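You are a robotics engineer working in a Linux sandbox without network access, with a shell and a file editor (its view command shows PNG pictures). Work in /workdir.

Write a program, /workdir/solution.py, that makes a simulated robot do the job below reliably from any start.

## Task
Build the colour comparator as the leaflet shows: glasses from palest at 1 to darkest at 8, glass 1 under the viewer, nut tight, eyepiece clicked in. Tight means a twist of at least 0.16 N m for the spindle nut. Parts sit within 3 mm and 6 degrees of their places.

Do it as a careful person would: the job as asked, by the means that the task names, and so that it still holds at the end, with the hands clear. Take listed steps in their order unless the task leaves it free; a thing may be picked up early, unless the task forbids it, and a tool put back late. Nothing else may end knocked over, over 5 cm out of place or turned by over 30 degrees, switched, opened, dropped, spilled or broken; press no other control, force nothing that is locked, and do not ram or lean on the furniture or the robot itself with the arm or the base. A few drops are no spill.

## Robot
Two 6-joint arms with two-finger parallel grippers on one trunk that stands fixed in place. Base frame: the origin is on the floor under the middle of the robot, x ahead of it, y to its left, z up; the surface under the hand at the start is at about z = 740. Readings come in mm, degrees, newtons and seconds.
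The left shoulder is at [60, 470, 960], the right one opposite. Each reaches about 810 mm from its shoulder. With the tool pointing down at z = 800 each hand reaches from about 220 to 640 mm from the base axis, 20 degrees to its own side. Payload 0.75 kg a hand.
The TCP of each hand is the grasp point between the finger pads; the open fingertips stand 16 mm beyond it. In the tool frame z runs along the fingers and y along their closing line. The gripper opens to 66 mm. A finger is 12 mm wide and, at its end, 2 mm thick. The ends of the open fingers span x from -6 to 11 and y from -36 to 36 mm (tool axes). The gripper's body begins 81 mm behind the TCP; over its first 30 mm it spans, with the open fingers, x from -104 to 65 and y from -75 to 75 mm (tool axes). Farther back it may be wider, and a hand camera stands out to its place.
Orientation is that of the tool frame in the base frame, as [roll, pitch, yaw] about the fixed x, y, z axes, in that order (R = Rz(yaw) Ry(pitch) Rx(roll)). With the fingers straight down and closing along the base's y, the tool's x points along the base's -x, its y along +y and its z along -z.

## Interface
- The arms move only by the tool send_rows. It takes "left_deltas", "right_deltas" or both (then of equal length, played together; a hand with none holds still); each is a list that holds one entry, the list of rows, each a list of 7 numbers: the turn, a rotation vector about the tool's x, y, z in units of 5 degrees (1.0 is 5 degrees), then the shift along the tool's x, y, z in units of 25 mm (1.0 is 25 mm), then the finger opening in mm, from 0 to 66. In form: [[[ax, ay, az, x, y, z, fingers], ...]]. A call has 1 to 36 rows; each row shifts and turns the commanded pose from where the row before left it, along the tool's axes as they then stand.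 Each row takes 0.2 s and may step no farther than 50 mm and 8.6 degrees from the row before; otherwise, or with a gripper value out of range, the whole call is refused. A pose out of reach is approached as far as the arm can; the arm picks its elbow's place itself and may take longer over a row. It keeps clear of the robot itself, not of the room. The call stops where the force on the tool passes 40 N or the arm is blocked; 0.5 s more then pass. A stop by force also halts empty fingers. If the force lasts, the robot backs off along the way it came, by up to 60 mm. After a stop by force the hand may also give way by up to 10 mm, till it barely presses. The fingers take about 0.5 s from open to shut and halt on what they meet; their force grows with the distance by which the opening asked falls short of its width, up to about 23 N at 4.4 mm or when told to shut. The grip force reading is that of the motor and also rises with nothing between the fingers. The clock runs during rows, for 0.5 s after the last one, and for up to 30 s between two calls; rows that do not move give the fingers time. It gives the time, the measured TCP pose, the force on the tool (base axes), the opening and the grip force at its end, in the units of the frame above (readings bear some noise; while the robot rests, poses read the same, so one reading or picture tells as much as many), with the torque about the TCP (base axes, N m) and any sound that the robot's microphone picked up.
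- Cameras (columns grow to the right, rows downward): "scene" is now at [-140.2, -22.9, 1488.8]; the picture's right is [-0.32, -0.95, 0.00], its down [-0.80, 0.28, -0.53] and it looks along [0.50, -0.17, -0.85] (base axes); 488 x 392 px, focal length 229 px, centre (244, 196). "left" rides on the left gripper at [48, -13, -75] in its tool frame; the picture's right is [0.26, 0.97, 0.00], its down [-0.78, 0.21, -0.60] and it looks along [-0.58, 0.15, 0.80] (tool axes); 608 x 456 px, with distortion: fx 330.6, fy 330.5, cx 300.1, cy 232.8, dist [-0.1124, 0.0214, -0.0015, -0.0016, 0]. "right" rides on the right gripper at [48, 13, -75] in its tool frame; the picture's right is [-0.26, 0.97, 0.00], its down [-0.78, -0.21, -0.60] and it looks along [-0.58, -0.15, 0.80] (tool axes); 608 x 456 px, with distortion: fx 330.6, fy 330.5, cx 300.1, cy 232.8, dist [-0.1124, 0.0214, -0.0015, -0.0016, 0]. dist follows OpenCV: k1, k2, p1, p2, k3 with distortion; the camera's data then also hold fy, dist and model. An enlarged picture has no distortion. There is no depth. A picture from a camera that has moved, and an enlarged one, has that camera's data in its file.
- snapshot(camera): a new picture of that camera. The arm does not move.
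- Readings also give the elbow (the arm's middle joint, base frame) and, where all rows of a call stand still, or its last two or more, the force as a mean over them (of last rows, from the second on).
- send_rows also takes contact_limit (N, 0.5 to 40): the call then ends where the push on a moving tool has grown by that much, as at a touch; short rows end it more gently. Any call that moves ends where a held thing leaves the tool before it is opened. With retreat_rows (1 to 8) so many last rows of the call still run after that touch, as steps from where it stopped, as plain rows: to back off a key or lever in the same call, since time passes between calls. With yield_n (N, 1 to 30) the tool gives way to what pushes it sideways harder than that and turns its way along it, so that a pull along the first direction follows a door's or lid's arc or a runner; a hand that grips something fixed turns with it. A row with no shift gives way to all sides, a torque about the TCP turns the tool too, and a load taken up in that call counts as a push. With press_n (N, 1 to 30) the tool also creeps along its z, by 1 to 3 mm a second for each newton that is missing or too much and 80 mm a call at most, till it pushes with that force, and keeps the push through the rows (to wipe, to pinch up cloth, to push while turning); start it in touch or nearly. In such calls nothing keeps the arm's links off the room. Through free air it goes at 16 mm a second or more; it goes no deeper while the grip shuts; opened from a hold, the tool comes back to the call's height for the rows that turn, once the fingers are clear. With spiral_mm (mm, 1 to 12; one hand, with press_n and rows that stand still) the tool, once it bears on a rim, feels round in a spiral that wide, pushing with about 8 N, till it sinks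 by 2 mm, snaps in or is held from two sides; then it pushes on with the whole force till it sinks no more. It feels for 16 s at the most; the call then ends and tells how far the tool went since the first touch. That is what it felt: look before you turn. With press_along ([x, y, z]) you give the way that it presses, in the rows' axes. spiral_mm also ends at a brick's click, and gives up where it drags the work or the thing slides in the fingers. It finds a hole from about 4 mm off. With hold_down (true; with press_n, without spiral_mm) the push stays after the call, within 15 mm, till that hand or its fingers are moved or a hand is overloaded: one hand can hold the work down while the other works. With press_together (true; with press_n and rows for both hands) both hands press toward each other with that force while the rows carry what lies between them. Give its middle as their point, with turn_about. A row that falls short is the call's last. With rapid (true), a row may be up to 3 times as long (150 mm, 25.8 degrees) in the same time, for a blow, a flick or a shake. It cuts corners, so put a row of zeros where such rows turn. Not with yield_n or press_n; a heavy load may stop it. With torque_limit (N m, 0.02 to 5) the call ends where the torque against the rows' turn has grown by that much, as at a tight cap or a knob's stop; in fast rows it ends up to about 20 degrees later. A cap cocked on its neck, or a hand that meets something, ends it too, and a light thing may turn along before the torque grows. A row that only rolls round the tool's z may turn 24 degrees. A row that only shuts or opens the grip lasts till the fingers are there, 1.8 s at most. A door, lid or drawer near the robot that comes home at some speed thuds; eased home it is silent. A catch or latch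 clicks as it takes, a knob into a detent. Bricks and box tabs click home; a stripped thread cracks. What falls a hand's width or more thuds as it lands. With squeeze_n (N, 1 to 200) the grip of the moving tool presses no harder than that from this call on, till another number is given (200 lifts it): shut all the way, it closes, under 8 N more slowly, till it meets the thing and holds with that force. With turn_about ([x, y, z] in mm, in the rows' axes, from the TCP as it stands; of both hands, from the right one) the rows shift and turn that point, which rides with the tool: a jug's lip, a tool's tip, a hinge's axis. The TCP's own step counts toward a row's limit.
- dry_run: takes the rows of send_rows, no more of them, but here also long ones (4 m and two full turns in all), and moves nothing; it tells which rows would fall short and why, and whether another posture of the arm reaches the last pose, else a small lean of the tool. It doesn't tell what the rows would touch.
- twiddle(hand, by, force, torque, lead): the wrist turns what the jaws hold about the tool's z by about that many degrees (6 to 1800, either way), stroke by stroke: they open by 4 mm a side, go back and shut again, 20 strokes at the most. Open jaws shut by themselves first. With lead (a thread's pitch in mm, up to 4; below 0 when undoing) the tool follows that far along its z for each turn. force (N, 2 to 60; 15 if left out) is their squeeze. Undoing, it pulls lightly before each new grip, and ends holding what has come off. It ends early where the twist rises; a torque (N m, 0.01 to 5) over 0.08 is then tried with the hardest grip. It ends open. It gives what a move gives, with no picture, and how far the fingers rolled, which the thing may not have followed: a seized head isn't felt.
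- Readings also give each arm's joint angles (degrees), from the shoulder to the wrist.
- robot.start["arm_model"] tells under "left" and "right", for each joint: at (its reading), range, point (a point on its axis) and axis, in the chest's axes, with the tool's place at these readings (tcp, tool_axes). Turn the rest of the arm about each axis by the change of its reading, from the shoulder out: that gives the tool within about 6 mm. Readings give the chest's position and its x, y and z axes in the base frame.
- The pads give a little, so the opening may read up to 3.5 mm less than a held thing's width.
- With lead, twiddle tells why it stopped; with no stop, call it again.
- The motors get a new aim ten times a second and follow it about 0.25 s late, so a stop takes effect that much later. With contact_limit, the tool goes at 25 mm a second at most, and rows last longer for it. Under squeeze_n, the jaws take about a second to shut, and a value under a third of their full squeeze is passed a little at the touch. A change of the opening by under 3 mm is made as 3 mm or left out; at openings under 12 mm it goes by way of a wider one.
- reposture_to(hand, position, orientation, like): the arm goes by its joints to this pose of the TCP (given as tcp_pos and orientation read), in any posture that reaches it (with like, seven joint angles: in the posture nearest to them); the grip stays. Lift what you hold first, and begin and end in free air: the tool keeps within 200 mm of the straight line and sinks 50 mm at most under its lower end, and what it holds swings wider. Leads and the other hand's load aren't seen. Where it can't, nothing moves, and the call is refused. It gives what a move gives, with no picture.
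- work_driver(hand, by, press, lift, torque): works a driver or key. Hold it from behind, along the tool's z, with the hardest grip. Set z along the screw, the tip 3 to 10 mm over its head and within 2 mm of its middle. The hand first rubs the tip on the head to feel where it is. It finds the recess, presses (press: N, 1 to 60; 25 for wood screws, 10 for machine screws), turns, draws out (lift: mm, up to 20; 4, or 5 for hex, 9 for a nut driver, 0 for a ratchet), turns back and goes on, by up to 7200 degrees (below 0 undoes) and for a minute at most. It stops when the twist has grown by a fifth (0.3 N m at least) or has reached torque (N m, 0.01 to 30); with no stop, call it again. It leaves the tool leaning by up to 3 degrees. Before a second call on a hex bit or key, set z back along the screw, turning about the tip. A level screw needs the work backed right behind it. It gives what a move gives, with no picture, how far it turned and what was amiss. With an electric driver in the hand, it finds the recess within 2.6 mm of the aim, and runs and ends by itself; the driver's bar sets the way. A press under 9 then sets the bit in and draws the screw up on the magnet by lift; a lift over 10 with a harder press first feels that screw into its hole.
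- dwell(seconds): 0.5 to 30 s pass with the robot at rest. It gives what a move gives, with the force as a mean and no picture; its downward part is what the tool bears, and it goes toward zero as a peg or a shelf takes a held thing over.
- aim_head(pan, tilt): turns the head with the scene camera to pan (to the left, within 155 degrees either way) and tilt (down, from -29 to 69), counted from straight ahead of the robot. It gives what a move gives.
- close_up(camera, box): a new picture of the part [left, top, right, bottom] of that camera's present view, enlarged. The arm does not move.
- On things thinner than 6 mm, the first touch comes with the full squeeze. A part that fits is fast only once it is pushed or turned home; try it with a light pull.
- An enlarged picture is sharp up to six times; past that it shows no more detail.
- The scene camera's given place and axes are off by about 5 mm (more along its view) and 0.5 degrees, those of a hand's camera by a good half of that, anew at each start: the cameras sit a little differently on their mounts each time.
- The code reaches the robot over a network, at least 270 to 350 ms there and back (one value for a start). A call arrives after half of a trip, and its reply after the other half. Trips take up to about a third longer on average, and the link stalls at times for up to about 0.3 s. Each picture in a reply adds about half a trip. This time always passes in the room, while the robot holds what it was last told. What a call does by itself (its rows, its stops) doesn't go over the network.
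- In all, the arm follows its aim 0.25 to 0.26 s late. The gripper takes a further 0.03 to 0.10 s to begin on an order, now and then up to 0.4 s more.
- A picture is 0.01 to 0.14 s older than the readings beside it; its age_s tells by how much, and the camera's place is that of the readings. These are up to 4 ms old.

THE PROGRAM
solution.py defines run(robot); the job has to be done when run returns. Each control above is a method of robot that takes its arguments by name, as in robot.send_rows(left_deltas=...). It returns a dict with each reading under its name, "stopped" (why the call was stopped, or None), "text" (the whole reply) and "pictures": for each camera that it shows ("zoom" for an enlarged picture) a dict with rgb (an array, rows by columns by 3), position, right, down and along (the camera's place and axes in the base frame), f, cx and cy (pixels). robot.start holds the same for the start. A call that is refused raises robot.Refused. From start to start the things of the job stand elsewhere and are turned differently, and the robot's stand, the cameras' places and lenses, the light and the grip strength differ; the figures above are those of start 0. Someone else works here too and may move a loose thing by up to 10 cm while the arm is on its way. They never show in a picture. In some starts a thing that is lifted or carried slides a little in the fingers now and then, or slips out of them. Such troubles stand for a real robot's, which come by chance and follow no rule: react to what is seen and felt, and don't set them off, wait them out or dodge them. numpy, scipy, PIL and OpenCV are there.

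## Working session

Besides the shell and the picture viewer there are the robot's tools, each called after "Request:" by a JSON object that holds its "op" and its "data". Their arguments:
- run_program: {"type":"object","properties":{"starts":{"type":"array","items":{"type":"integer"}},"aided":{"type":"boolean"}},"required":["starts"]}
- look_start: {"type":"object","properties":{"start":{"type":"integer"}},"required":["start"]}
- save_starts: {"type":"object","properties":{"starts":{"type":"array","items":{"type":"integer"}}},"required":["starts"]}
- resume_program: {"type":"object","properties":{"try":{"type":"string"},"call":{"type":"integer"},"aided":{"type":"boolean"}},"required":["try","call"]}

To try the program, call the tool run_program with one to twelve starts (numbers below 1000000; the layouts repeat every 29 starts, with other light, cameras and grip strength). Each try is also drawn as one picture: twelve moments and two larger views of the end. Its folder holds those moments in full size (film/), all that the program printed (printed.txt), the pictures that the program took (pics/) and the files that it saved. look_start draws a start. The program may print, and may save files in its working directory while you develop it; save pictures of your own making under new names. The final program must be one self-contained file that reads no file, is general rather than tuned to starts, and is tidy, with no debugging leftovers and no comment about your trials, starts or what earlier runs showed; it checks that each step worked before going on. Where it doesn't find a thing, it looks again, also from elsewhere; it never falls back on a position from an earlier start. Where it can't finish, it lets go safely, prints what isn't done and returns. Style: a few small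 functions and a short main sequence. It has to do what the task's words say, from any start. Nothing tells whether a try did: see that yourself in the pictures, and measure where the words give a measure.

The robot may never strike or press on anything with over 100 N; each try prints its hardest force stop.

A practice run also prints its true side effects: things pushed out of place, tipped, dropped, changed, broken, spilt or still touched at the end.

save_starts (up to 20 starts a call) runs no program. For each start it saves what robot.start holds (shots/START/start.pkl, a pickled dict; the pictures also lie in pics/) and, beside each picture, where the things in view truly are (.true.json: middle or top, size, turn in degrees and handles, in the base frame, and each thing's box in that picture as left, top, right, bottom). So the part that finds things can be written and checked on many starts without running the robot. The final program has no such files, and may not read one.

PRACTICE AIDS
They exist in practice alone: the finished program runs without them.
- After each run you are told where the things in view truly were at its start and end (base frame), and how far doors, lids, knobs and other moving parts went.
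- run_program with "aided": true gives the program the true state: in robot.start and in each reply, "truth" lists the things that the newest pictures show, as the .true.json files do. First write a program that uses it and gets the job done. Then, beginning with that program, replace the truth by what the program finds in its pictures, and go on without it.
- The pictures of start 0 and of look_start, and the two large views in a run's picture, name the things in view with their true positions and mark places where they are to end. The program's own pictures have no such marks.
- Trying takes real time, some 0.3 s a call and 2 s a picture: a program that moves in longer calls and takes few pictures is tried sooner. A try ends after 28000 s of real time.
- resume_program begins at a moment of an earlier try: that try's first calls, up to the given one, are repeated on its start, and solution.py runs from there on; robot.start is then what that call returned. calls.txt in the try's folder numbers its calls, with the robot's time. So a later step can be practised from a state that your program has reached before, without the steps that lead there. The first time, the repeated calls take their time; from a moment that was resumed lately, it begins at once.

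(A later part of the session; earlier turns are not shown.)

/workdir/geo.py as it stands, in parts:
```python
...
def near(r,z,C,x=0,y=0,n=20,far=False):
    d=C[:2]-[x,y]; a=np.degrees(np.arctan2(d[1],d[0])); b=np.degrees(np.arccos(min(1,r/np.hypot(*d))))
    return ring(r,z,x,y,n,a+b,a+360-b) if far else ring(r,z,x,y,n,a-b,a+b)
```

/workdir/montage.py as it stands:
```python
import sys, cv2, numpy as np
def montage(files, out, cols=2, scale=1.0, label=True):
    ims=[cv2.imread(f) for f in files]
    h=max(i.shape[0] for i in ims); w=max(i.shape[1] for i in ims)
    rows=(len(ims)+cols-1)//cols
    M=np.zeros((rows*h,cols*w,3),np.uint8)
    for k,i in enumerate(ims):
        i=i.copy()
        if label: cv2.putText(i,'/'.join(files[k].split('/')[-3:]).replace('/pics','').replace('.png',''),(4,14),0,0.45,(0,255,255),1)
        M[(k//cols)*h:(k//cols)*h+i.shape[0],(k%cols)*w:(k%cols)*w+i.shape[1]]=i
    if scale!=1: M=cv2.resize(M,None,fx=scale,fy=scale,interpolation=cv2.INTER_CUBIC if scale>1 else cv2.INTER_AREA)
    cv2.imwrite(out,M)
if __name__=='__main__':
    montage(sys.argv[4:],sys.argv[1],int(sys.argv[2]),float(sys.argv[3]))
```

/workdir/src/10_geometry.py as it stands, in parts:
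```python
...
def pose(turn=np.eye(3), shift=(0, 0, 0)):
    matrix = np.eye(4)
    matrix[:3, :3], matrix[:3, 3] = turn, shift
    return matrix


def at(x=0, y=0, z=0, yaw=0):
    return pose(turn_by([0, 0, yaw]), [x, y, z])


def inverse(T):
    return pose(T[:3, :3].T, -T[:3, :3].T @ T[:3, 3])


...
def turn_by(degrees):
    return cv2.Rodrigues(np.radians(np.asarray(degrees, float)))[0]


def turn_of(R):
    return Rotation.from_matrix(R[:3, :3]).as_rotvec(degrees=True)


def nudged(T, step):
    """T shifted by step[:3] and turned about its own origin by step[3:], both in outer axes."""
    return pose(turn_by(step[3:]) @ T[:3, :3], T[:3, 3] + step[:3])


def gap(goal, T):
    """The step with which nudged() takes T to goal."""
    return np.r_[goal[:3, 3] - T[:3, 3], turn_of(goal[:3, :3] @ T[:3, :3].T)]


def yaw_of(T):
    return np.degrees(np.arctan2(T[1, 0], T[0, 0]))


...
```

View /workdir/tmp/m.png

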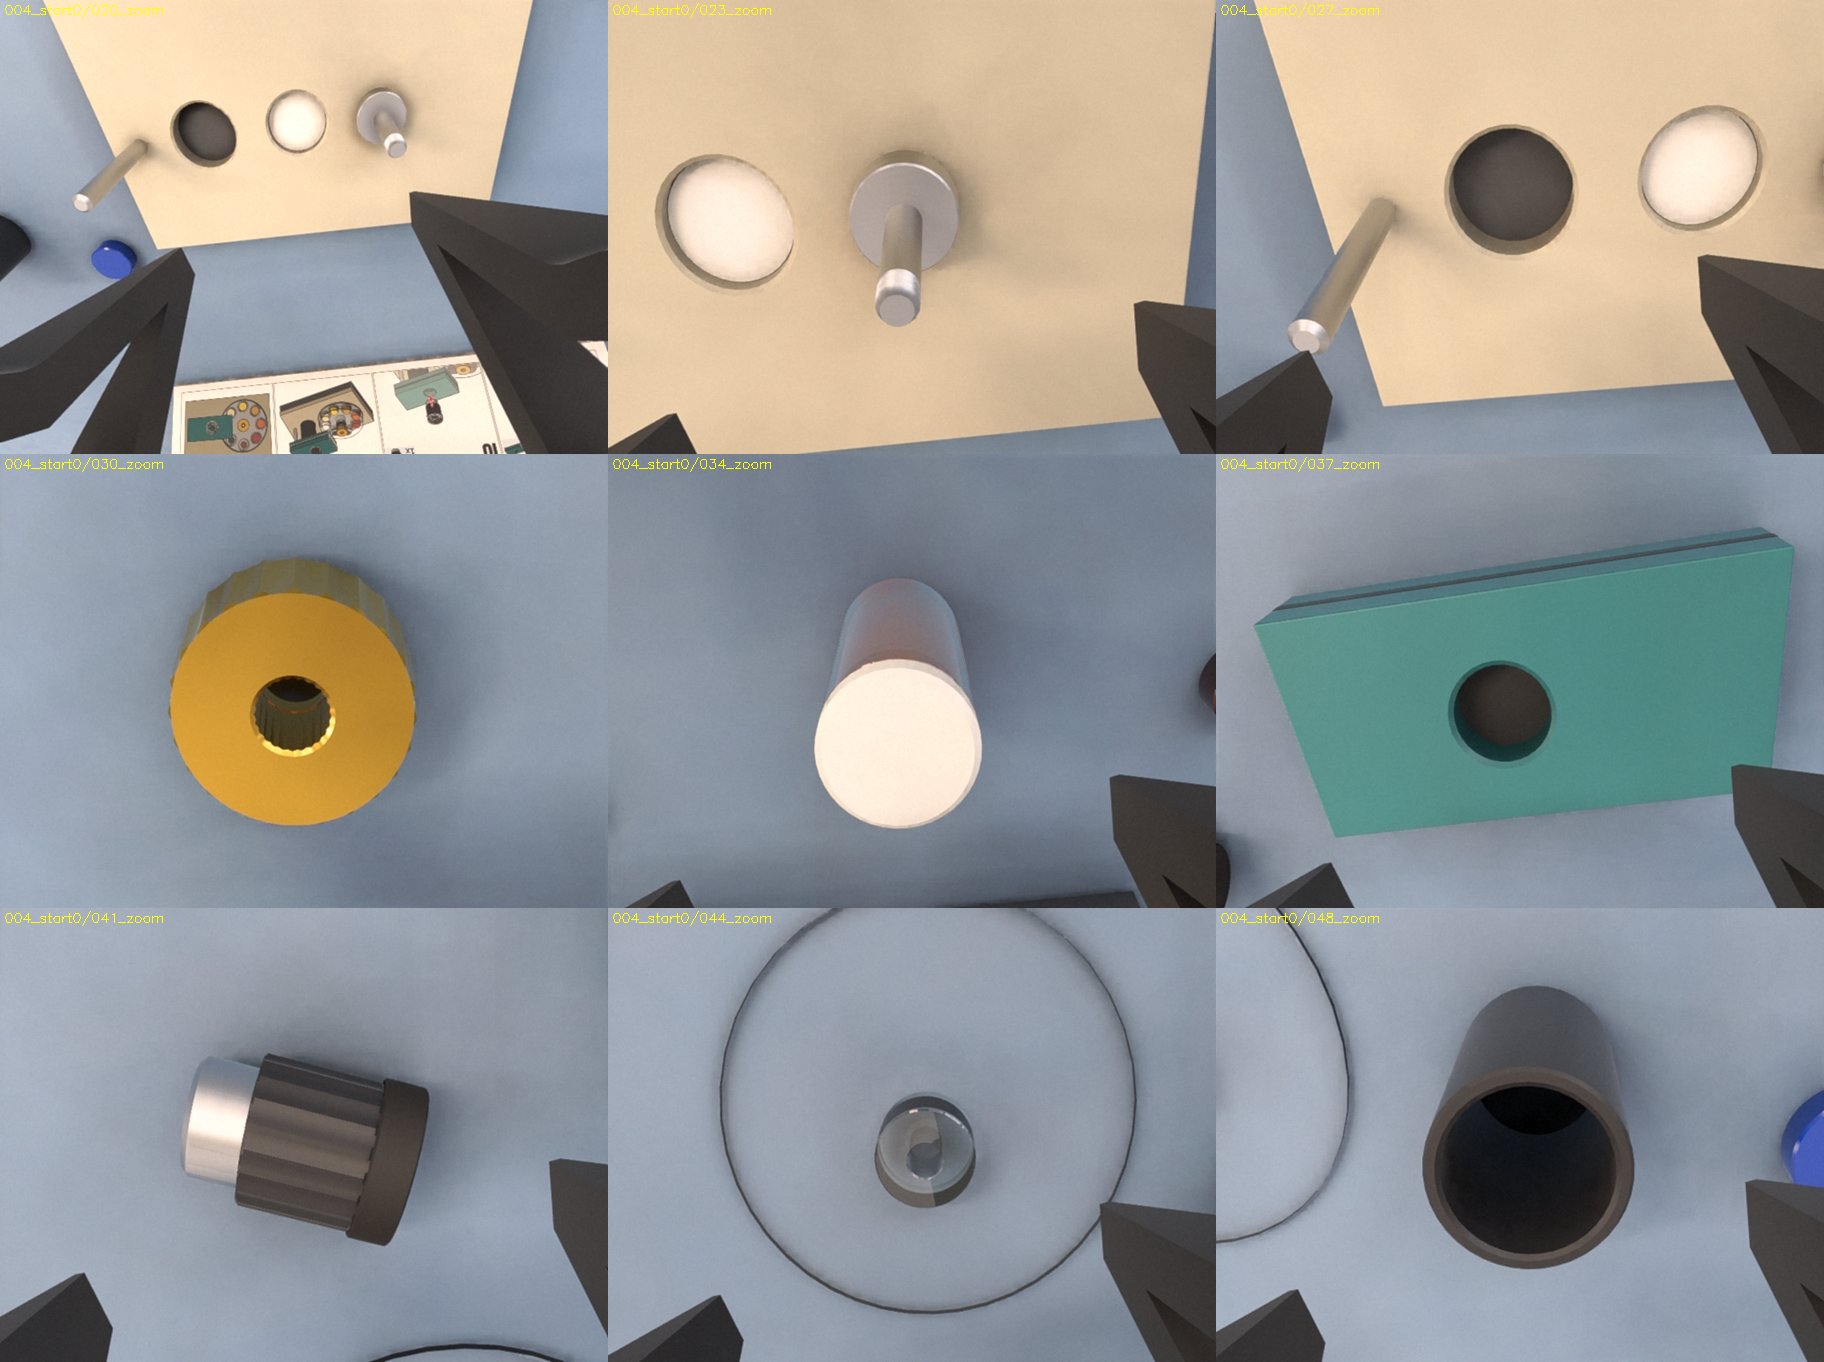

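```bash
cd /workdir; ls runs/002_start0/pics runs/003_start0/pics | grep -v json | tr '\n' ' '; python montage.py tmp/m.png 6 0.5 $(ls runs/00[23]_start0/pics/*zoom.png)
```

```text
runs/002_start0/pics: 000_left.png 000_right.png 000_scene.png 001_zoom.png 002_zoom.png 003_zoom.png 004_zoom.png 005_zoom.png 006_zoom.png 007_zoom.png 008_zoom.png  runs/003_start0/pics: 000_left.png 000_right.png 000_scene.png 050_right.png 051_zoom.png 
```

View /workdir/tmp/m.png

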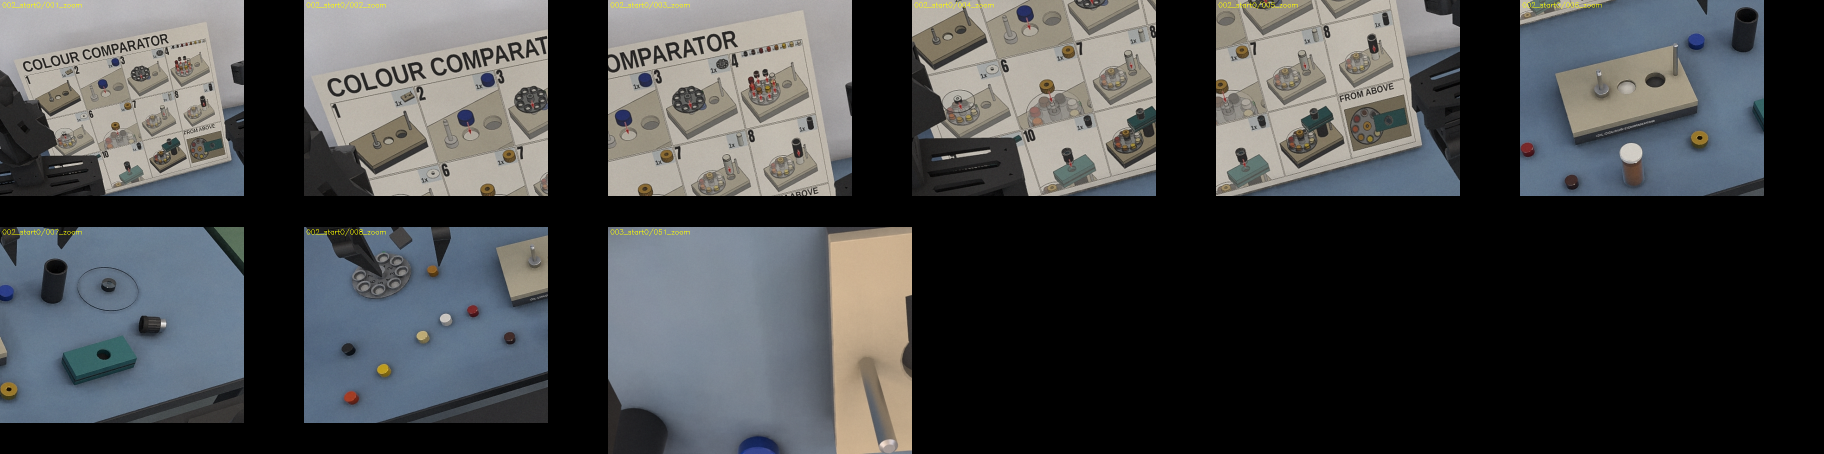

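```bash
cd /workdir; cat > src/20_arm.py <<'E'


# ---------------------------------------------------------------- the arms

DOWN = np.diag([-1.0, 1, -1])
AXES = np.eye(3)[[2, 1, 1, 2, 1, 2]]
LINKS = np.array([[0, 0, 0], [59.55, 0, 300], [0, 0, 0], [0, 0, 300], [0, 0, 0], [0, 0, 199.75]])
JOINT_RANGE = np.array([[-150, -60, 30, -110, 15, -165], [150, 66, 165, 110, 120, 165]])
SAG = np.array([0, -0.25, -0.1, 0, 0, 0])
FRICTION = np.array([0.10, 0.95, 0.28, 0.14, 0.16, 0.14])


def forward(shoulder, joints):
    R, place = np.eye(3), np.array(shoulder, float)
    for axis, angle, link in zip(AXES, joints, LINKS):
        R = R @ turn_by(axis * angle)
        place = place + R @ link
    return pose(R, place)


def backward(shoulder, T):
    """The joint angles for a hand pose; out of reach, the arm comes out stretched."""
    wrist = T[:3, 3] - LINKS[5, 2] * T[:3, 2] - shoulder
    upper, fore, crank = norm(LINKS[1]), LINKS[3, 2], np.arctan2(LINKS[1, 0], LINKS[1, 2])
    bend = np.arccos(np.clip((wrist @ wrist - upper ** 2 - fore ** 2) / (2 * upper * fore), -1, 1))
    lift = np.arctan2(np.hypot(*wrist[:2]), wrist[2]) - np.arctan2(fore * np.sin(bend), upper + fore * np.cos(bend))
    arm = np.degrees([np.arctan2(wrist[1], wrist[0]), lift - crank, bend + crank])
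    R = (turn_by([0, 0, arm[0]]) @ turn_by([0, arm[1] + arm[2], 0])).T @ T[:3, :3]
    return np.r_[arm, np.degrees([np.arctan2(R[1, 2], R[0, 2]), np.arccos(min(R[2, 2], 1)), np.arctan2(R[2, 1], -R[2, 0])])]


class Arm:
    """One arm, moved by its true pose: it allows for the joints' friction and for their errors of reading."""

    def __init__(self, robot, side):
        self.robot, self.side = robot, side
        model = robot.start["arm_model"][side]
        self.shoulder = np.array(model["point"][1]) + robot.start["chest position"]
        self.read(robot.start)
        self.opening, self.aim = 66, self.joints + SAG
        self.offsets = np.zeros(6)
        self.held, self.hold = None, None

    def read(self, reply):
        turn = Rotation.from_euler("xyz", reply[self.side + "_orientation"], degrees=True).as_matrix()
        self.joints = backward(self.shoulder, pose(turn, reply[self.side + "_tcp_pos"]))
        self.width = reply[self.side + "_width"]
        return reply

    @property
    def hand(self):
        return forward(self.shoulder, self.joints + self.offsets)

    def reaches(self, T):
        joints = backward(self.shoulder, T)
        return np.all((JOINT_RANGE[0] < joints) & (joints < JOINT_RANGE[1]))

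    def send(self, aims, **options):
        """Plays joint aims as rows; gives the last reply."""
        for first in range(0, len(aims), 36):
            poses = [forward(self.shoulder, aim) for aim in [self.aim, *aims[first:first + 36]]]
            steps = [inverse(a) @ b for a, b in zip(poses, poses[1:])]
            rows = [[*(turn_of(step) / 5).tolist(), *(step[:3, 3] / 25).tolist(), self.opening] for step in steps]
            reply = self.read(self.robot.send_rows(**{self.side + "_deltas": [rows]}, **options))
            self.aim = aims[first:first + 36][-1]
            if reply["stopped"]:
                self.aim = self.joints + SAG
                break
        return reply

    def follow(self, path, rest=0, touching=False):
        """Goes through true joint angles, each joint aimed ahead by its friction, and then rests for some rows."""
        path = np.array([self.joints, *(np.array(path) - self.offsets)])
        lead, aims = np.clip(self.aim - self.joints - SAG, -FRICTION, FRICTION), []
        for here, there in zip(path, path[1:]):
            led = np.where(np.abs(there - here) > 0.02, np.sign(there - here) * FRICTION, lead)
            if not aims or abs(led[1] - lead[1]) > 0.5:
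                aims.append(here + SAG + led)
            aims.append(there + SAG + led)
            lead = led
        reply = self.send(self.spaced(aims) + aims[-1:] * rest)
        if not touching and not reply["stopped"]:
            self.aim = self.joints + SAG + np.clip(self.aim - self.joints - SAG, -FRICTION, FRICTION)
        return not reply["stopped"]

    def spaced(self, aims):
        """The same aims, with more between those that are too far apart for a row."""
        rows = []
        for a, b in zip([self.aim, *aims], aims):
            step = gap(forward(self.shoulder, b), forward(self.shoulder, a))
            rows += list(np.linspace(a, b, 2 + int(max(norm(step[:3]) / 45, norm(step[3:]) / 8)))[1:])
        return rows

    def line(self, start, goal, stride):
        """Joint angles along a straight line; the hand turns as the joints would take it."""
        a, b = backward(self.shoulder, start), backward(self.shoulder, goal)
        count = 1 + int(max(norm(goal[:3, 3] - start[:3, 3]) / stride, np.abs(b - a).max() / 7.5))
        return [backward(self.shoulder, pose(forward(self.shoulder, a + share * (b - a))[:3, :3],
                                             start[:3, 3] + share * (goal - start)[:3, 3]))
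                for share in np.arange(1, count + 1) / count]

    def move(self, *goals, stride=36, rest=1, touching=False):
        legs = zip([self.hand, *goals], goals)
        return self.follow([joints for a, b in legs for joints in self.line(a, b, stride)], rest, touching)

    def settle(self, goal, level=0.5, height=1.5):
        """Corrects the hand's place till it lies within these distances of the goal; tells whether it came near."""
        for _ in range(5):
            error = gap(goal, self.hand)
            if norm(error[:2]) < level and abs(error[2]) < height and norm(error[3:]) < 0.8:
                break
            if -height < error[2] < height:
                error[2] = min(error[2], 0)
            self.move(nudged(self.hand, error))
        return norm(gap(goal, self.hand)[:3]) < 2 + height + level

    def grip(self, opening, **options):
        self.opening = float(np.clip(opening, 0, 66))
        self.send([self.aim], **options)
E
cat > solution.py <<'E'
import sys; sys.path.insert(0,'/workdir')
from vis import *
def run(robot):
    rng=np.random.default_rng(3)
    for side in ('right','left'):
        a=Arm(robot,side); sg=1 if side=='left' else -1
        for x,y,lean,yaw in [(430,200,0,0),(330,420,0,90),(500,90,0,-40),(560,50,25,30),(400,300,0,-100)]:
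            T=pose(turn_by([0,0,-sg*yaw])@turn_by([0,-lean,0])@DOWN,[x,sg*y,925])
            def show(n,G): print('%-6s'%n,gap(a.hand,G).round(1),'jerr',(a.joints-backward(a.shoulder,G)).round(2))
            print(side,backward(a.shoulder,T).round())
            a.move(at(z=20)@T,T,rest=2); show('hover',T)
            G=at(*rng.normal(size=2)*4,-35)@T
            a.move(at(z=25)@G,G,stride=12); show('low',G)
            for i in range(2):
                e=gap(G,a.hand); e[2]=min(e[2],0); a.move(nudged(a.hand,e)); show('fix',G)
            G=at(z=-12)@G; a.move(G,stride=4); show('down',G)
            G=at(z=8)@G; a.move(G,stride=4); show('up',G)
            a.move(T)
        a.move(pose(DOWN,[330,sg*470,1000]))
E
```

```text
(no output)
```

Request:
{"op": "run_program", "data": {"starts": [2]}}

```text
start 2: the program ran to its end; ended at 168 s after 74 calls; force stops 0; side effects: none; picture: runs/012_start2/film.png
truly, at the start (base frame, mm): comparator base middle [539.0, -58.0, 792.0], turned -180.0 degrees; daylight filter middle [364.0, -286.0, 746.0], turned -45.0 degrees; colour wheel middle [649.0, 115.0, 750.0], turned -167.0 degrees; white glass standard middle [533.0, 70.0, 747.0], turned -178.0 degrees; cream glass standard middle [385.0, 157.0, 747.0], turned 167.0 degrees; yellow glass standard middle [291.0, 126.0, 747.0], turned -86.0 degrees; gold glass standard middle [519.0, 253.0, 747.0], turned -133.0 degrees; orange glass standard middle [391.0, 48.0, 747.0], turned 93.0 degrees; red glass standard middle [470.0, 77.0, 747.0], turned -161.0 degrees; brown glass standard middle [511.0, 151.0, 747.0], turned 169.0 degrees; black glass standard middle [403.0, 218.0, 747.0], turned 113.0 degrees; wheel cover middle [559.0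, -377.0, 748.0], turned 169.0 degrees; sample cell middle [486.0, -206.0, 777.0], turned 146.0 degrees; light shield middle [436.0, -283.0, 775.0], turned 131.0 degrees; prism viewer middle [334.0, -381.0, 753.0], turned -23.0 degrees; spindle nut middle [336.0, -203.0, 748.0], turned -147.0 degrees
truly, at the end (base frame, mm): comparator base middle [539.0, -58.0, 792.0], turned -180.0 degrees; daylight filter middle [364.0, -286.0, 746.0], turned -45.0 degrees; colour wheel middle [649.0, 115.0, 750.0], turned -167.0 degrees; white glass standard middle [533.0, 70.0, 747.0], turned -178.0 degrees; cream glass standard middle [385.0, 157.0, 747.0], turned 167.0 degrees; yellow glass standard middle [291.0, 126.0, 747.0], turned -86.0 degrees; gold glass standard middle [519.0, 253.0, 747.0], turned -133.0 degrees; orange glass standard middle [391.0, 48.0, 747.0], turned 93.0 degrees; red glass standard middle [470.0, 77.0, 747.0], turned -161.0 degrees; brown glass standard middle [511.0, 151.0, 747.0], turned 169.0 degrees; black glass standard middle [403.0, 218.0, 747.0], turned 113.0 degrees; wheel cover middle [559.0, -377.0, 748.0], turned 169.0 degrees; sample cell middle [486.0, -206.0, 777.0], turned 146.0 degrees; light shield middle [436.0, -283.0, 775.0], turned 131.0 degrees; prism viewer middle [334.0, -381.0, 753.0], turned -23.0 degrees; spindle nut middle [336.0, -203.0, 748.0], turned -147.0 degrees
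  0.1  -0.13 -0.2  -0.04]
fix    [-0.9 -0.3 -3.3  0.1  0.2 -0. ] jerr [-0.08  0.29  0.21 -0.04 -0.27 -0.06]
fix    [ 1.3 -0.1 -3.3 -0.1 -0.4 -0. ] jerr [ 0.02  0.21  0.34  0.17 -0.93 -0.05]
down   [-0.   0.4 -2.5 -0.3  0.1  0. ] jerr [ 0.17  0.1   0.36 -0.33 -0.55  0.31]
up     [-1.1  1.4 -5.3  0.3  0.8 -0. ] jerr [ 0.16  0.61  0.08 -0.25  0.13  0.26]
left [-10.  -9. 127.   0.  62.  80.]
hover  [-0.5 -1.9  2.6 -0.7 -0.8 -0.3] jerr [-0.01 -0.86  0.33 -0.62 -0.38  0.58]
low    [ 0.7  0.5 -1.3 -0.   0.1  0.1] jerr [ 0.14  0.33 -0.07 -0.02 -0.17  0.05]
fix    [ 0.6  0.5 -1.4 -0.1  0.1  0.2] jerr [ 0.21  0.32 -0.03 -0.14 -0.21  0.09]
fix    [ 1.1 -0.3 -1.8 -0.  -0.3 -0.3] jerr [-0.06  0.25  0.14  0.07 -0.69  0.2 ]
down   [-1.3 -0.1  0.1  0.  -0.2  0.1] jerr [-0.11 -0.34  0.37  0.05 -0.23 -0.24]
up     [-3.1 -0.  -1.7  0.   0.3 -0. ] jerr [-0.09 -0.13  0.55 -0.07 -0.13 -0.04]
left [-41.  59.  20.   0. 102. -81.]
hover  [ 2.   2.2 14.7 -0.2 -0.9 -0. ] jerr [ 0.13  2.47 -7.82  0.5   4.56  0.27]
low    [ -0.3  -0.5 -19.7   1.1   0.9   0. ] jerr [-0.13  2.38 -0.84  0.21 -0.16 -0.13]
fix    [ -1.3  -1.3 -22.9   0.    0.1  -0. ] jerr [-0.15  0.33  3.73 -0.08 -3.95 -0.15]
fix    [ -0.2   0.9 -23.8   0.    0.1   0.1] jerr [ 0.08  0.1   4.36 -0.08 -4.34 -0.01]
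down   [ 0.1  2.2 -0.   0.3 -0.2  0. ] jerr [ 0.06 -0.49  0.95  0.31 -0.41  0.05]
up     [ 1.7 -1.8 10.8 -0.7 -0.7 -0.1] jerr [-0.01 -0.38 -1.32 -0.06  0.7   0.09]
left [-42.  51.  39.   5.  66. -13.]
hover  [-0.2  1.1 -3.3  0.1  0.7  0.4] jerr [ 0.14  0.37 -0.23 -0.3   0.42 -0.22]
low    [ 0.4 -0.7  5.6 -0.3 -0.5 -0.3] jerr [-0.02 -0.55  0.16  0.   -0.22  0.28]
fix    [ 0.6  0.6 -1.1  0.4 -0.1 -0. ] jerr [-0.02  0.24 -0.27  0.34  0.21  0.  ]
fix    [ 0.5 -0.5 -3.4  0.   0.   0.2] jerr [-0.04  0.38 -0.08  0.13 -0.28 -0.31]
down   [-0.4 -0.1 -0.4 -0.   0.  -0. ] jerr [-0.04 -0.06  0.19  0.03 -0.13 -0.06]
up     [ -1.8   1.3 -10.2   0.2   0.6  -0. ] jerr [ 0.05  0.22  1.36 -0.2  -1.02  0.01]
left [ -27.    9.  105.    0.   66. -127.]
hover  [-0.3 -1.4  6.9 -1.3 -0.9  0.2] jerr [ 0.16 -1.29  0.35 -0.78 -0.45  0.27]
low    [ 0.1  0.9 -2.1 -0.1 -0.   0.1] jerr [ 0.17  0.11  0.3  -0.09 -0.47  0.11]
fix    [ 0.1  0.8 -3.9 -0.   0.2  0.1] jerr [ 0.17  0.41  0.25 -0.14 -0.5   0.14]
fix    [-1.  -0.4 -5.3  0.1 -0.1 -0. ] jerr [-0.2   0.37  0.62  0.16 -1.01 -0.28]
down   [-1.6 -0.5 -2.1  0.2  0.2  0. ] jerr [-0.2   0.17  0.22  0.05 -0.11 -0.22]
up     [-3.2  0.9 -3.5  0.   0.4 -0.1] jerr [-0.01  0.02  0.75 -0.18 -0.39  0.18]
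```

```bash
cd /workdir; cat runs/012_start2/printed.txt
```

```text
right [36. 23. 84.  0. 73. 36.]
hover  [-0.2  1.9 -1.6 -0.   0.   0. ] jerr [ 0.21  0.27 -0.12  0.   -0.16  0.21]
low    [ 0.4 -1.4 -1.6  0.  -0.   0. ] jerr [-0.17  0.05  0.26  0.   -0.3  -0.17]
fix    [ 0.3 -1.4 -4.2 -0.2  0.3  0. ] jerr [-0.17  0.45  0.12  0.   -0.21 -0.17]
fix    [-0.7 -1.9 -6.6 -0.3  0.2  0.1] jerr [-0.09  0.42  0.67 -0.15 -0.76 -0.13]
down   [-1.6  0.3 -0.6 -0.1  0.2  0.1] jerr [ 0.13 -0.01  0.14  0.03  0.09  0.02]
up     [-1.6  0.2 -4.9 -0.4  0.6 -0.2] jerr [ 0.13  0.62 -0.01  0.02  0.11  0.32]
right [ 10.  -9. 127.   0.  62. -80.]
hover  [-1.6  0.9  3.9  0.8 -1.  -0. ] jerr [-0.2  -1.36  0.57  0.69 -0.33 -0.51]
low    [-2.9 -0.6 -1.8 -0.   0.5  0.1] jerr [-0.09  0.01  0.41  0.1   0.07 -0.25]
fix    [-2.  -0.3 -3.4  0.1  0.4  0.2] jerr [-0.12  0.31  0.45  0.2  -0.38 -0.44]
fix    [-0.7 -0.4 -4.7 -0.2  0.2 -0.4] jerr [ 0.05  0.61  0.42 -0.2  -0.79  0.57]
down   [ 0.3 -0.  -0.   0.1  0.2  0. ] jerr [-0.11  0.16 -0.19  0.17  0.21 -0.22]
up     [ 1.3 -0.2 -0.3  0.2 -0.   0. ] jerr [-0.24  0.24 -0.2   0.25 -0.07 -0.38]
right [ 41.  59.  20.   0. 102.  81.]
hover  [ -2.2   1.4 -11.1  -1.    0.7   0.4] jerr [ 0.35  1.47 -0.74 -0.3   0.44 -0.11]
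low    [-1.1  1.  -4.9 -0.5  0.2  0.1] jerr [ 0.24  0.65 -0.32 -0.28  0.13  0.13]
fix    [ 0.3 -0.3 -4.3  0.1  0.2  0.1] jerr [-0.11  0.04  0.75  0.2  -0.75 -0.21]
fix    [ 0.1 -0.8 -4.   0.3 -0.1 -0.3] jerr [-0.12 -0.68  2.07  0.15 -1.67  0.18]
down   [ 1.1  0.6 10.4  0.3 -0.7 -0.1] jerr [ 0.03 -0.65 -0.72 -0.19  0.64  0.13]
up     [ 0.   0.2  1.   0.1 -0.2 -0.1] jerr [ 0.03 -0.29  0.37 -0.07 -0.29  0.13]
right [42. 51. 39. -5. 66. 13.]
hover  [-0.4 -0.2 -8.7 -0.5  0.7 -0.4] jerr [ 0.04  1.03 -0.55 -0.1   0.46  0.49]
low    [-1.  -1.6 -4.4 -0.1 -0.2  0.4] jerr [-0.05 -0.44  1.71 -0.08 -1.37 -0.34]
fix    [ 0.2 -0.1  1.9  0.2 -0.2 -0.1] jerr [-0.02 -0.33  0.34 -0.01 -0.32  0.08]
fix    [-0.4 -0.3  2.5  0.2 -0.1 -0.2] jerr [ 0.02 -0.43  0.4  -0.05 -0.16  0.22]
down   [ 0.1  1.2  2.3 -0.1 -0.2  0.3] jerr [ 0.1   0.07 -0.55 -0.08  0.4  -0.26]
up     [-0.7  0.8 -3.6 -0.2  0.3  0.1] jerr [ 0.08  0.42 -0.19  0.08  0.06 -0.05]
right [ 27.   9. 105.   0.  66. 127.]
hover  [ 0.8  1.7 -0.4  0.8 -0.3  0.1] jerr [-0.1  -0.09  0.22  0.58 -0.76 -0.44]
low    [-0.1 -1.5 -0.3  0.2 -0.1 -0.4] jerr [-0.24 -0.22  0.4   0.11 -0.38  0.11]
fix    [-1.1 -0.9 -3.  -0.3  0.2 -0. ] jerr [ 0.05  0.2   0.36 -0.2  -0.3   0.16]
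fix    [-0.2  0.6 -4.7  0.   0.1 -0.1] jerr [ 0.06  0.51  0.29  0.07 -0.72  0.13]
down   [ 1.3  0.3 -0.   0.   0.1  0.4] jerr [-0.08  0.24 -0.37  0.07  0.2  -0.52]
up     [-0.2  0.  -2.1 -0.  -0.1 -0.2] jerr [ 0.05  0.13  0.28 -0.07 -0.48  0.29]
left [-36.  23.  84.   0.  73. -36.]
hover  [ 0.3 -0.7  0.4 -0.1  0.2  0.1] jerr [ 0.04  0.17 -0.35 -0.21  0.28 -0.  ]
low    [-1.3 -1.5 -2.6  0.   0.2 -0.1] jerr [-0.19  0.26  0.1  -0.13 -0.2  -0.04]
fix    [-0.9 -0.3 -3.3  0.1  0.2 -0. ] jerr [-0.08  0.29  0.21 -0.04 -0.27 -0.06]
fix    [ 1.3 -0.1 -3.3 -0.1 -0.4 -0. ] jerr [ 0.02  0.21  0.34  0.17 -0.93 -0.05]
down   [-0.   0.4 -2.5 -0.3  0.1  0. ] jerr [ 0.17  0.1   0.36 -0.33 -0.55  0.31]
up     [-1.1  1.4 -5.3  0.3  0.8 -0. ] jerr [ 0.16  0.61  0.08 -0.25  0.13  0.26]
left [-10.  -9. 127.   0.  62.  80.]
hover  [-0.5 -1.9  2.6 -0.7 -0.8 -0.3] jerr [-0.01 -0.86  0.33 -0.62 -0.38  0.58]
low    [ 0.7  0.5 -1.3 -0.   0.1  0.1] jerr [ 0.14  0.33 -0.07 -0.02 -0.17  0.05]
fix    [ 0.6  0.5 -1.4 -0.1  0.1  0.2] jerr [ 0.21  0.32 -0.03 -0.14 -0.21  0.09]
fix    [ 1.1 -0.3 -1.8 -0.  -0.3 -0.3] jerr [-0.06  0.25  0.14  0.07 -0.69  0.2 ]
down   [-1.3 -0.1  0.1  0.  -0.2  0.1] jerr [-0.11 -0.34  0.37  0.05 -0.23 -0.24]
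up     [-3.1 -0.  -1.7  0.   0.3 -0. ] jerr [-0.09 -0.13  0.55 -0.07 -0.13 -0.04]
left [-41.  59.  20.   0. 102. -81.]
hover  [ 2.   2.2 14.7 -0.2 -0.9 -0. ] jerr [ 0.13  2.47 -7.82  0.5   4.56  0.27]
low    [ -0.3  -0.5 -19.7   1.1   0.9   0. ] jerr [-0.13  2.38 -0.84  0.21 -0.16 -0.13]
fix    [ -1.3  -1.3 -22.9   0.    0.1  -0. ] jerr [-0.15  0.33  3.73 -0.08 -3.95 -0.15]
fix    [ -0.2   0.9 -23.8   0.    0.1   0.1] jerr [ 0.08  0.1   4.36 -0.08 -4.34 -0.01]
down   [ 0.1  2.2 -0.   0.3 -0.2  0. ] jerr [ 0.06 -0.49  0.95  0.31 -0.41  0.05]
up     [ 1.7 -1.8 10.8 -0.7 -0.7 -0.1] jerr [-0.01 -0.38 -1.32 -0.06  0.7   0.09]
left [-42.  51.  39.   5.  66. -13.]
hover  [-0.2  1.1 -3.3  0.1  0.7  0.4] jerr [ 0.14  0.37 -0.23 -0.3   0.42 -0.22]
low    [ 0.4 -0.7  5.6 -0.3 -0.5 -0.3] jerr [-0.02 -0.55  0.16  0.   -0.22  0.28]
fix    [ 0.6  0.6 -1.1  0.4 -0.1 -0. ] jerr [-0.02  0.24 -0.27  0.34  0.21  0.  ]
fix    [ 0.5 -0.5 -3.4  0.   0.   0.2] jerr [-0.04  0.38 -0.08  0.13 -0.28 -0.31]
down   [-0.4 -0.1 -0.4 -0.   0.  -0. ] jerr [-0.04 -0.06  0.19  0.03 -0.13 -0.06]
up     [ -1.8   1.3 -10.2   0.2   0.6  -0. ] jerr [ 0.05  0.22  1.36 -0.2  -1.02  0.01]
left [ -27.    9.  105.    0.   66. -127.]
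hover  [-0.3 -1.4  6.9 -1.3 -0.9  0.2] jerr [ 0.16 -1.29  0.35 -0.78 -0.45  0.27]
low    [ 0.1  0.9 -2.1 -0.1 -0.   0.1] jerr [ 0.17  0.11  0.3  -0.09 -0.47  0.11]
fix    [ 0.1  0.8 -3.9 -0.   0.2  0.1] jerr [ 0.17  0.41  0.25 -0.14 -0.5   0.14]
fix    [-1.  -0.4 -5.3  0.1 -0.1 -0. ] jerr [-0.2   0.37  0.62  0.16 -1.01 -0.28]
down   [-1.6 -0.5 -2.1  0.2  0.2  0. ] jerr [-0.2   0.17  0.22  0.05 -0.11 -0.22]
up     [-3.2  0.9 -3.5  0.   0.4 -0.1] jerr [-0.01  0.02  0.75 -0.18 -0.39  0.18]
```

```bash
cd /workdir; cat > solution.py <<'E'
import sys; sys.path.insert(0,'/workdir')
from vis import *
def run(robot):
    a=Arm(robot,'right'); T=pose(DOWN,[430,-200,925]); a.move(T,rest=2)
    q=a.aim.copy(); S=np.array([1.5,4,3,2,-3,2.])
    P=lambda q: forward(a.shoulder,q)
    out=[]
    def series(name,ts,n=8,**k):
        E=[];Q=[]
        for i in range(n):
            a.send([q-S*t for t in ts],**k); E.append(gap(a.hand,P(q))); Q.append(a.joints-q)
        E=np.array(E);Q=np.array(Q)
        out.append('%s\n cart %s sd %s\n joint %s sd %s'%(name,E.mean(0),E.std(0),Q.mean(0),Q.std(0)))
        print(name); print(np.c_[E,Q])
    series('fast',[.5,1,1,1,.5,0])
    series('fast+rest',[.5,1,1,1,.5,0,0,0,0,0,0])
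    series('slow',[.5,1,1,1,.7,.4,.2,.1,.05,.02,0])
    print('\n'.join(out))
E
```

```text
(no output)
```

Request:
{"op": "run_program", "data": {"starts": [2]}}

```text
start 2: the program ran to its end; ended at 67 s after 25 calls; force stops 0; side effects: none; picture: runs/013_start2/film.png
truly, at the start (base frame, mm): comparator base middle [539.0, -58.0, 792.0], turned -180.0 degrees; daylight filter middle [364.0, -286.0, 746.0], turned -45.0 degrees; colour wheel middle [649.0, 115.0, 750.0], turned -167.0 degrees; white glass standard middle [533.0, 70.0, 747.0], turned -178.0 degrees; cream glass standard middle [385.0, 157.0, 747.0], turned 167.0 degrees; yellow glass standard middle [291.0, 126.0, 747.0], turned -86.0 degrees; gold glass standard middle [519.0, 253.0, 747.0], turned -133.0 degrees; orange glass standard middle [391.0, 48.0, 747.0], turned 93.0 degrees; red glass standard middle [470.0, 77.0, 747.0], turned -161.0 degrees; brown glass standard middle [511.0, 151.0, 747.0], turned 169.0 degrees; black glass standard middle [403.0, 218.0, 747.0], turned 113.0 degrees; wheel cover middle [559.0, -377.0, 748.0], turned 169.0 degrees; sample cell middle [486.0, -206.0, 777.0], turned 146.0 degrees; light shield middle [436.0, -283.0, 775.0], turned 131.0 degrees; prism viewer middle [334.0, -381.0, 753.0], turned -23.0 degrees; spindle nut middle [336.0, -203.0, 748.0], turned -147.0 degrees
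truly, at the end (base frame, mm): comparator base middle [539.0, -58.0, 792.0], turned -180.0 degrees; daylight filter middle [364.0, -286.0, 746.0], turned -45.0 degrees; colour wheel middle [649.0, 115.0, 750.0], turned -167.0 degrees; white glass standard middle [533.0, 70.0, 747.0], turned -178.0 degrees; cream glass standard middle [385.0, 157.0, 747.0], turned 167.0 degrees; yellow glass standard middle [291.0, 126.0, 747.0], turned -86.0 degrees; gold glass standard middle [519.0, 253.0, 747.0], turned -133.0 degrees; orange glass standard middle [391.0, 48.0, 747.0], turned 93.0 degrees; red glass standard middle [470.0, 77.0, 747.0], turned -161.0 degrees; brown glass standard middle [511.0, 151.0, 747.0], turned 169.0 degrees; black glass standard middle [403.0, 218.0, 747.0], turned 113.0 degrees; wheel cover middle [559.0, -377.0, 748.0], turned 169.0 degrees; sample cell middle [486.0, -206.0, 777.0], turned 146.0 degrees; light shield middle [436.0, -283.0, 775.0], turned 131.0 degrees; prism viewer middle [334.0, -381.0, 753.0], turned -23.0 degrees; spindle nut middle [336.0, -203.0, 748.0], turned -147.0 degrees
fast
[[ 4.16 -3.47  6.19  0.1  -0.42  0.12 -0.58 -0.38 -0.63 -0.18  0.6  -0.65]
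 [ 3.86 -4.17  5.89  0.21 -0.62  0.32 -0.62 -0.63 -0.17 -0.22  0.17 -0.87]
 [ 2.26 -3.87  6.19  0.4  -0.82  0.12 -0.49 -1.04  0.42 -0.17 -0.29 -0.56]
 [ 2.96 -2.97  4.09  0.4  -0.62  0.22 -0.5  -0.61  0.15 -0.05 -0.29 -0.7 ]
 [ 1.06 -3.27  6.29  0.1  -0.62  0.12 -0.28 -0.94  0.25 -0.3   0.13 -0.31]
 [ 4.96 -3.17  5.19  0.3  -0.42  0.22 -0.68 -0.25 -0.65 -0.01  0.37 -0.9 ]
 [ 3.46 -4.37  7.29  0.2  -0.62  0.12 -0.61 -0.79 -0.19 -0.22  0.36 -0.66]
 [ 0.66 -5.87  6.99  0.3  -0.72  0.22 -0.57 -1.46  0.92 -0.19 -0.23 -0.73]]
fast+rest
[[ 1.66 -5.07  4.59  0.3  -0.52  0.22 -0.61 -0.97  0.63 -0.07 -0.27 -0.8 ]
 [ 2.66 -4.37  5.39  0.2  -0.52  0.02 -0.58 -0.75  0.12 -0.16  0.08 -0.55]
 [ 3.66 -4.37  4.49  0.2  -0.52  0.02 -0.65 -0.55 -0.02 -0.16  0.03 -0.62]
 [ 4.26 -5.57  6.09  0.3  -0.42  0.32 -0.87 -0.67 -0.15 -0.01  0.3  -1.19]
 [ 5.26 -3.67  5.99  0.   -0.42  0.02 -0.65 -0.19 -0.9  -0.26  0.74 -0.59]
 [ 1.96 -5.57  5.89  0.2  -0.72  0.22 -0.59 -1.12  0.62 -0.28 -0.2  -0.73]
 [ 3.16 -3.37  3.69  0.1  -0.42  0.02 -0.5  -0.38 -0.14 -0.18  0.11 -0.47]
 [ 2.76 -4.57  4.69  0.2  -0.52  0.12 -0.6  -0.72  0.21 -0.16 -0.04 -0.67]]
slow
[[ 4.26 -4.37  4.89  0.31 -0.82  0.32 -0.65 -0.68  0.11 -0.25 -0.28 -0.89]
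 [ 4.36 -4.07  4.99  0.21 -0.62  0.32 -0.64 -0.49 -0.21 -0.22  0.08 -0.9 ]
 [ 4.36 -4.27  3.39  0.2  -0.62  0.22 -0.66 -0.42 -0.01 -0.22 -0.2  -0.82]
 [ 4.06 -3.87  4.59  0.2  -0.72  0.22 -0.58 -0.55 -0.05 -0.28 -0.12 -0.71]
 [ 3.76 -3.87  4.69  0.21 -0.72  0.32 -0.55 -0.6   0.02 -0.28 -0.13 -0.79]
 [ 3.26 -4.47  2.09  0.1  -0.12 -0.08 -0.7  -0.23 -0.05  0.    0.12 -0.62]
 [ 2.46 -4.07  2.69  0.2  -0.22  0.22 -0.61 -0.43  0.15  0.03 -0.02 -0.83]
 [ 5.16 -3.47  4.39  0.21 -0.72  0.32 -0.62 -0.32 -0.36 -0.28 -0.02 -0.85]]
fast
 cart [ 2.93 -3.9   6.01  0.25 -0.61  0.18] sd [1.41 0.88 0.94 0.11 0.13 0.07]
 joint [-0.54 -0.76  0.01 -0.17  0.1  -0.67] sd [0.11 0.36 0.5  0.09 0.32 0.17]
fast+rest
 cart [ 3.18 -4.57  5.1   0.19 -0.51  0.12] sd [1.12 0.76 0.81 0.09 0.09 0.11]
 joint [-0.63 -0.67  0.05 -0.16  0.09 -0.7 ] sd [0.1  0.28 0.46 0.08 0.3  0.21]
slow
 cart [ 3.96 -4.06  3.96  0.2  -0.57  0.23] sd [0.76 0.3  1.03 0.05 0.24 0.13]
 joint [-0.63 -0.46 -0.05 -0.19 -0.07 -0.8 ] sd [0.04 0.14 0.16 0.12 0.13 0.09]
```

```bash
cd /workdir
python - <<'E'
s=open('src/20_arm.py').read()
s=s.replace("FRICTION = np.array([0.10, 0.95, 0.28, 0.14, 0.16, 0.14])","FRICTION = np.array([0.08, 0.85, 0.2, 0.1, 0.1, 0.1])")
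s=s.replace("self.opening, self.aim = 66, self.joints + SAG","self.opening, self.aim, self.way = 66, self.joints + SAG, np.zeros(6)")
a=s.index("    def follow("); b=s.index("    def spaced(")
s=s[:a]+'''    def follow(self, path, rest=0, touching=False):
        """Goes through true joint angles, each joint aimed ahead by its friction, and then rests for some rows."""
        path, aims = np.array([self.joints, *(np.array(path) - self.offsets)]), []
        for here, there in zip(path, path[1:]):
            way = np.where(np.abs(there - here) > 0.02, np.sign(there - here), self.way)
            if way[1] != self.way[1]:
                aims.append(here + SAG + way * FRICTION)
            aims.append(there + SAG + way * FRICTION)
            self.way = way
        stopped = self.send(self.spaced(aims) + aims[-1:] * rest)["stopped"]
        if not touching and not stopped:
            self.aim = self.joints + SAG + self.way * FRICTION
        return not stopped

'''+s[b:]
a=s.index("    def settle("); b=s.index("    def grip(")
s=s[:a]+'''    def correct(self, goal, touching=False):
        """A short step to the goal; the stiff shoulder joint is not reversed where the other joints can make it."""
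        joints, weights = self.joints + self.offsets, 1 / np.array([0.3, 0.3, 1, 0.5, 0.5, 0.5])
        step = backward(self.shoulder, goal) - joints
        if step[1] * self.way[1] < 0:
            J = weights[:, None] * slopes(lambda q: forward(self.shoulder, q), joints) * [1, 0, 1, 1, 1, 1]
            error = weights * gap(goal, self.hand)
            spared = np.linalg.lstsq(J, error, rcond=None)[0]
            if norm(J @ spared - error) < 2:
                step = spared
        return self.follow([joints + step], 0, touching)

    def settle(self, goal, level=0.6, height=1.2):
        """Corrects the hand's place till it lies within these distances of the goal; tells whether it came near."""
        for _ in range(6):
            error = gap(goal, self.hand)
            if norm(error[:2]) < level and abs(error[2]) < height and norm(error[3:]) < 1.2:
                break
            self.correct(goal)
        return norm(gap(goal, self.hand)[:3]) < 2 + height + level

'''+s[b:]
open('src/20_arm.py','w').write(s)
s=open('src/10_geometry.py').read()
s=s.replace("def yaw_of(T):",'''def slopes(function, x):
    """How the pose that a function gives changes with each of its arguments."""
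    T = function(x)
    return np.array([gap(function(x + 0.01 * axis), T) for axis in np.eye(len(x))]).T * 100


def yaw_of(T):''')
open('src/10_geometry.py','w').write(s)
E
cat > solution.py <<'E'
import sys; sys.path.insert(0,'/workdir')
from vis import *
def run(robot):
    rng=np.random.default_rng(3); out=open('out.txt','w')
    for side in ('right','left'):
        a=Arm(robot,side); sg=1 if side=='left' else -1
        for x,y,lean,yaw in [(430,200,0,0),(330,420,0,90),(490,90,0,-40),(560,50,25,30),(400,300,0,-100)]:
            T=pose(turn_by([0,0,-sg*yaw])@turn_by([0,-lean,0])@DOWN,[x,sg*y,925])
            def show(n,G): print('%-6s'%n,gap(a.hand,G).round(1),a.way.astype(int),file=out,flush=True)
            print(side,backward(a.shoulder,T).round(),file=out)
            a.move(at(z=20)@T,T,rest=2); show('hover',T)
            G=at(*rng.normal(size=2)*4,-35)@T
            a.move(at(z=25)@G,G,stride=12); show('low',G)
            for i in range(2):
                a.correct(G); show('fix',G)
            for i in range(3):
                G=at(z=-3)@G; a.correct(G); show('down',G)
            G=at(z=8)@G; a.move(G,stride=4); show('up',G)
            a.move(T)
        a.move(pose(DOWN,[330,sg*470,1000]))
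E
```

```text
(no output)
```

Request:
{"op": "run_program", "data": {"starts": [2]}}

```text
start 2: the program ran to its end; ended at 168 s after 93 calls; force stops 0; side effects: none; picture: runs/014_start2/film.png
truly, at the start (base frame, mm): comparator base middle [539.0, -58.0, 792.0], turned -180.0 degrees; daylight filter middle [364.0, -286.0, 746.0], turned -45.0 degrees; colour wheel middle [649.0, 115.0, 750.0], turned -167.0 degrees; white glass standard middle [533.0, 70.0, 747.0], turned -178.0 degrees; cream glass standard middle [385.0, 157.0, 747.0], turned 167.0 degrees; yellow glass standard middle [291.0, 126.0, 747.0], turned -86.0 degrees; gold glass standard middle [519.0, 253.0, 747.0], turned -133.0 degrees; orange glass standard middle [391.0, 48.0, 747.0], turned 93.0 degrees; red glass standard middle [470.0, 77.0, 747.0], turned -161.0 degrees; brown glass standard middle [511.0, 151.0, 747.0], turned 169.0 degrees; black glass standard middle [403.0, 218.0, 747.0], turned 113.0 degrees; wheel cover middle [559.0, -377.0, 748.0], turned 169.0 degrees; sample cell middle [486.0, -206.0, 777.0], turned 146.0 degrees; light shield middle [436.0, -283.0, 775.0], turned 131.0 degrees; prism viewer middle [334.0, -381.0, 753.0], turned -23.0 degrees; spindle nut middle [336.0, -203.0, 748.0], turned -147.0 degrees
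truly, at the end (base frame, mm): comparator base middle [539.0, -58.0, 792.0], turned -180.0 degrees; daylight filter middle [364.0, -286.0, 746.0], turned -45.0 degrees; colour wheel middle [649.0, 115.0, 750.0], turned -167.0 degrees; white glass standard middle [533.0, 70.0, 747.0], turned -178.0 degrees; cream glass standard middle [385.0, 157.0, 747.0], turned 167.0 degrees; yellow glass standard middle [291.0, 126.0, 747.0], turned -86.0 degrees; gold glass standard middle [519.0, 253.0, 747.0], turned -133.0 degrees; orange glass standard middle [391.0, 48.0, 747.0], turned 93.0 degrees; red glass standard middle [470.0, 77.0, 747.0], turned -161.0 degrees; brown glass standard middle [511.0, 151.0, 747.0], turned 169.0 degrees; black glass standard middle [403.0, 218.0, 747.0], turned 113.0 degrees; wheel cover middle [559.0, -377.0, 748.0], turned 169.0 degrees; sample cell middle [486.0, -206.0, 777.0], turned 146.0 degrees; light shield middle [436.0, -283.0, 775.0], turned 131.0 degrees; prism viewer middle [334.0, -381.0, 753.0], turned -23.0 degrees; spindle nut middle [336.0, -203.0, 748.0], turned -147.0 degrees
```

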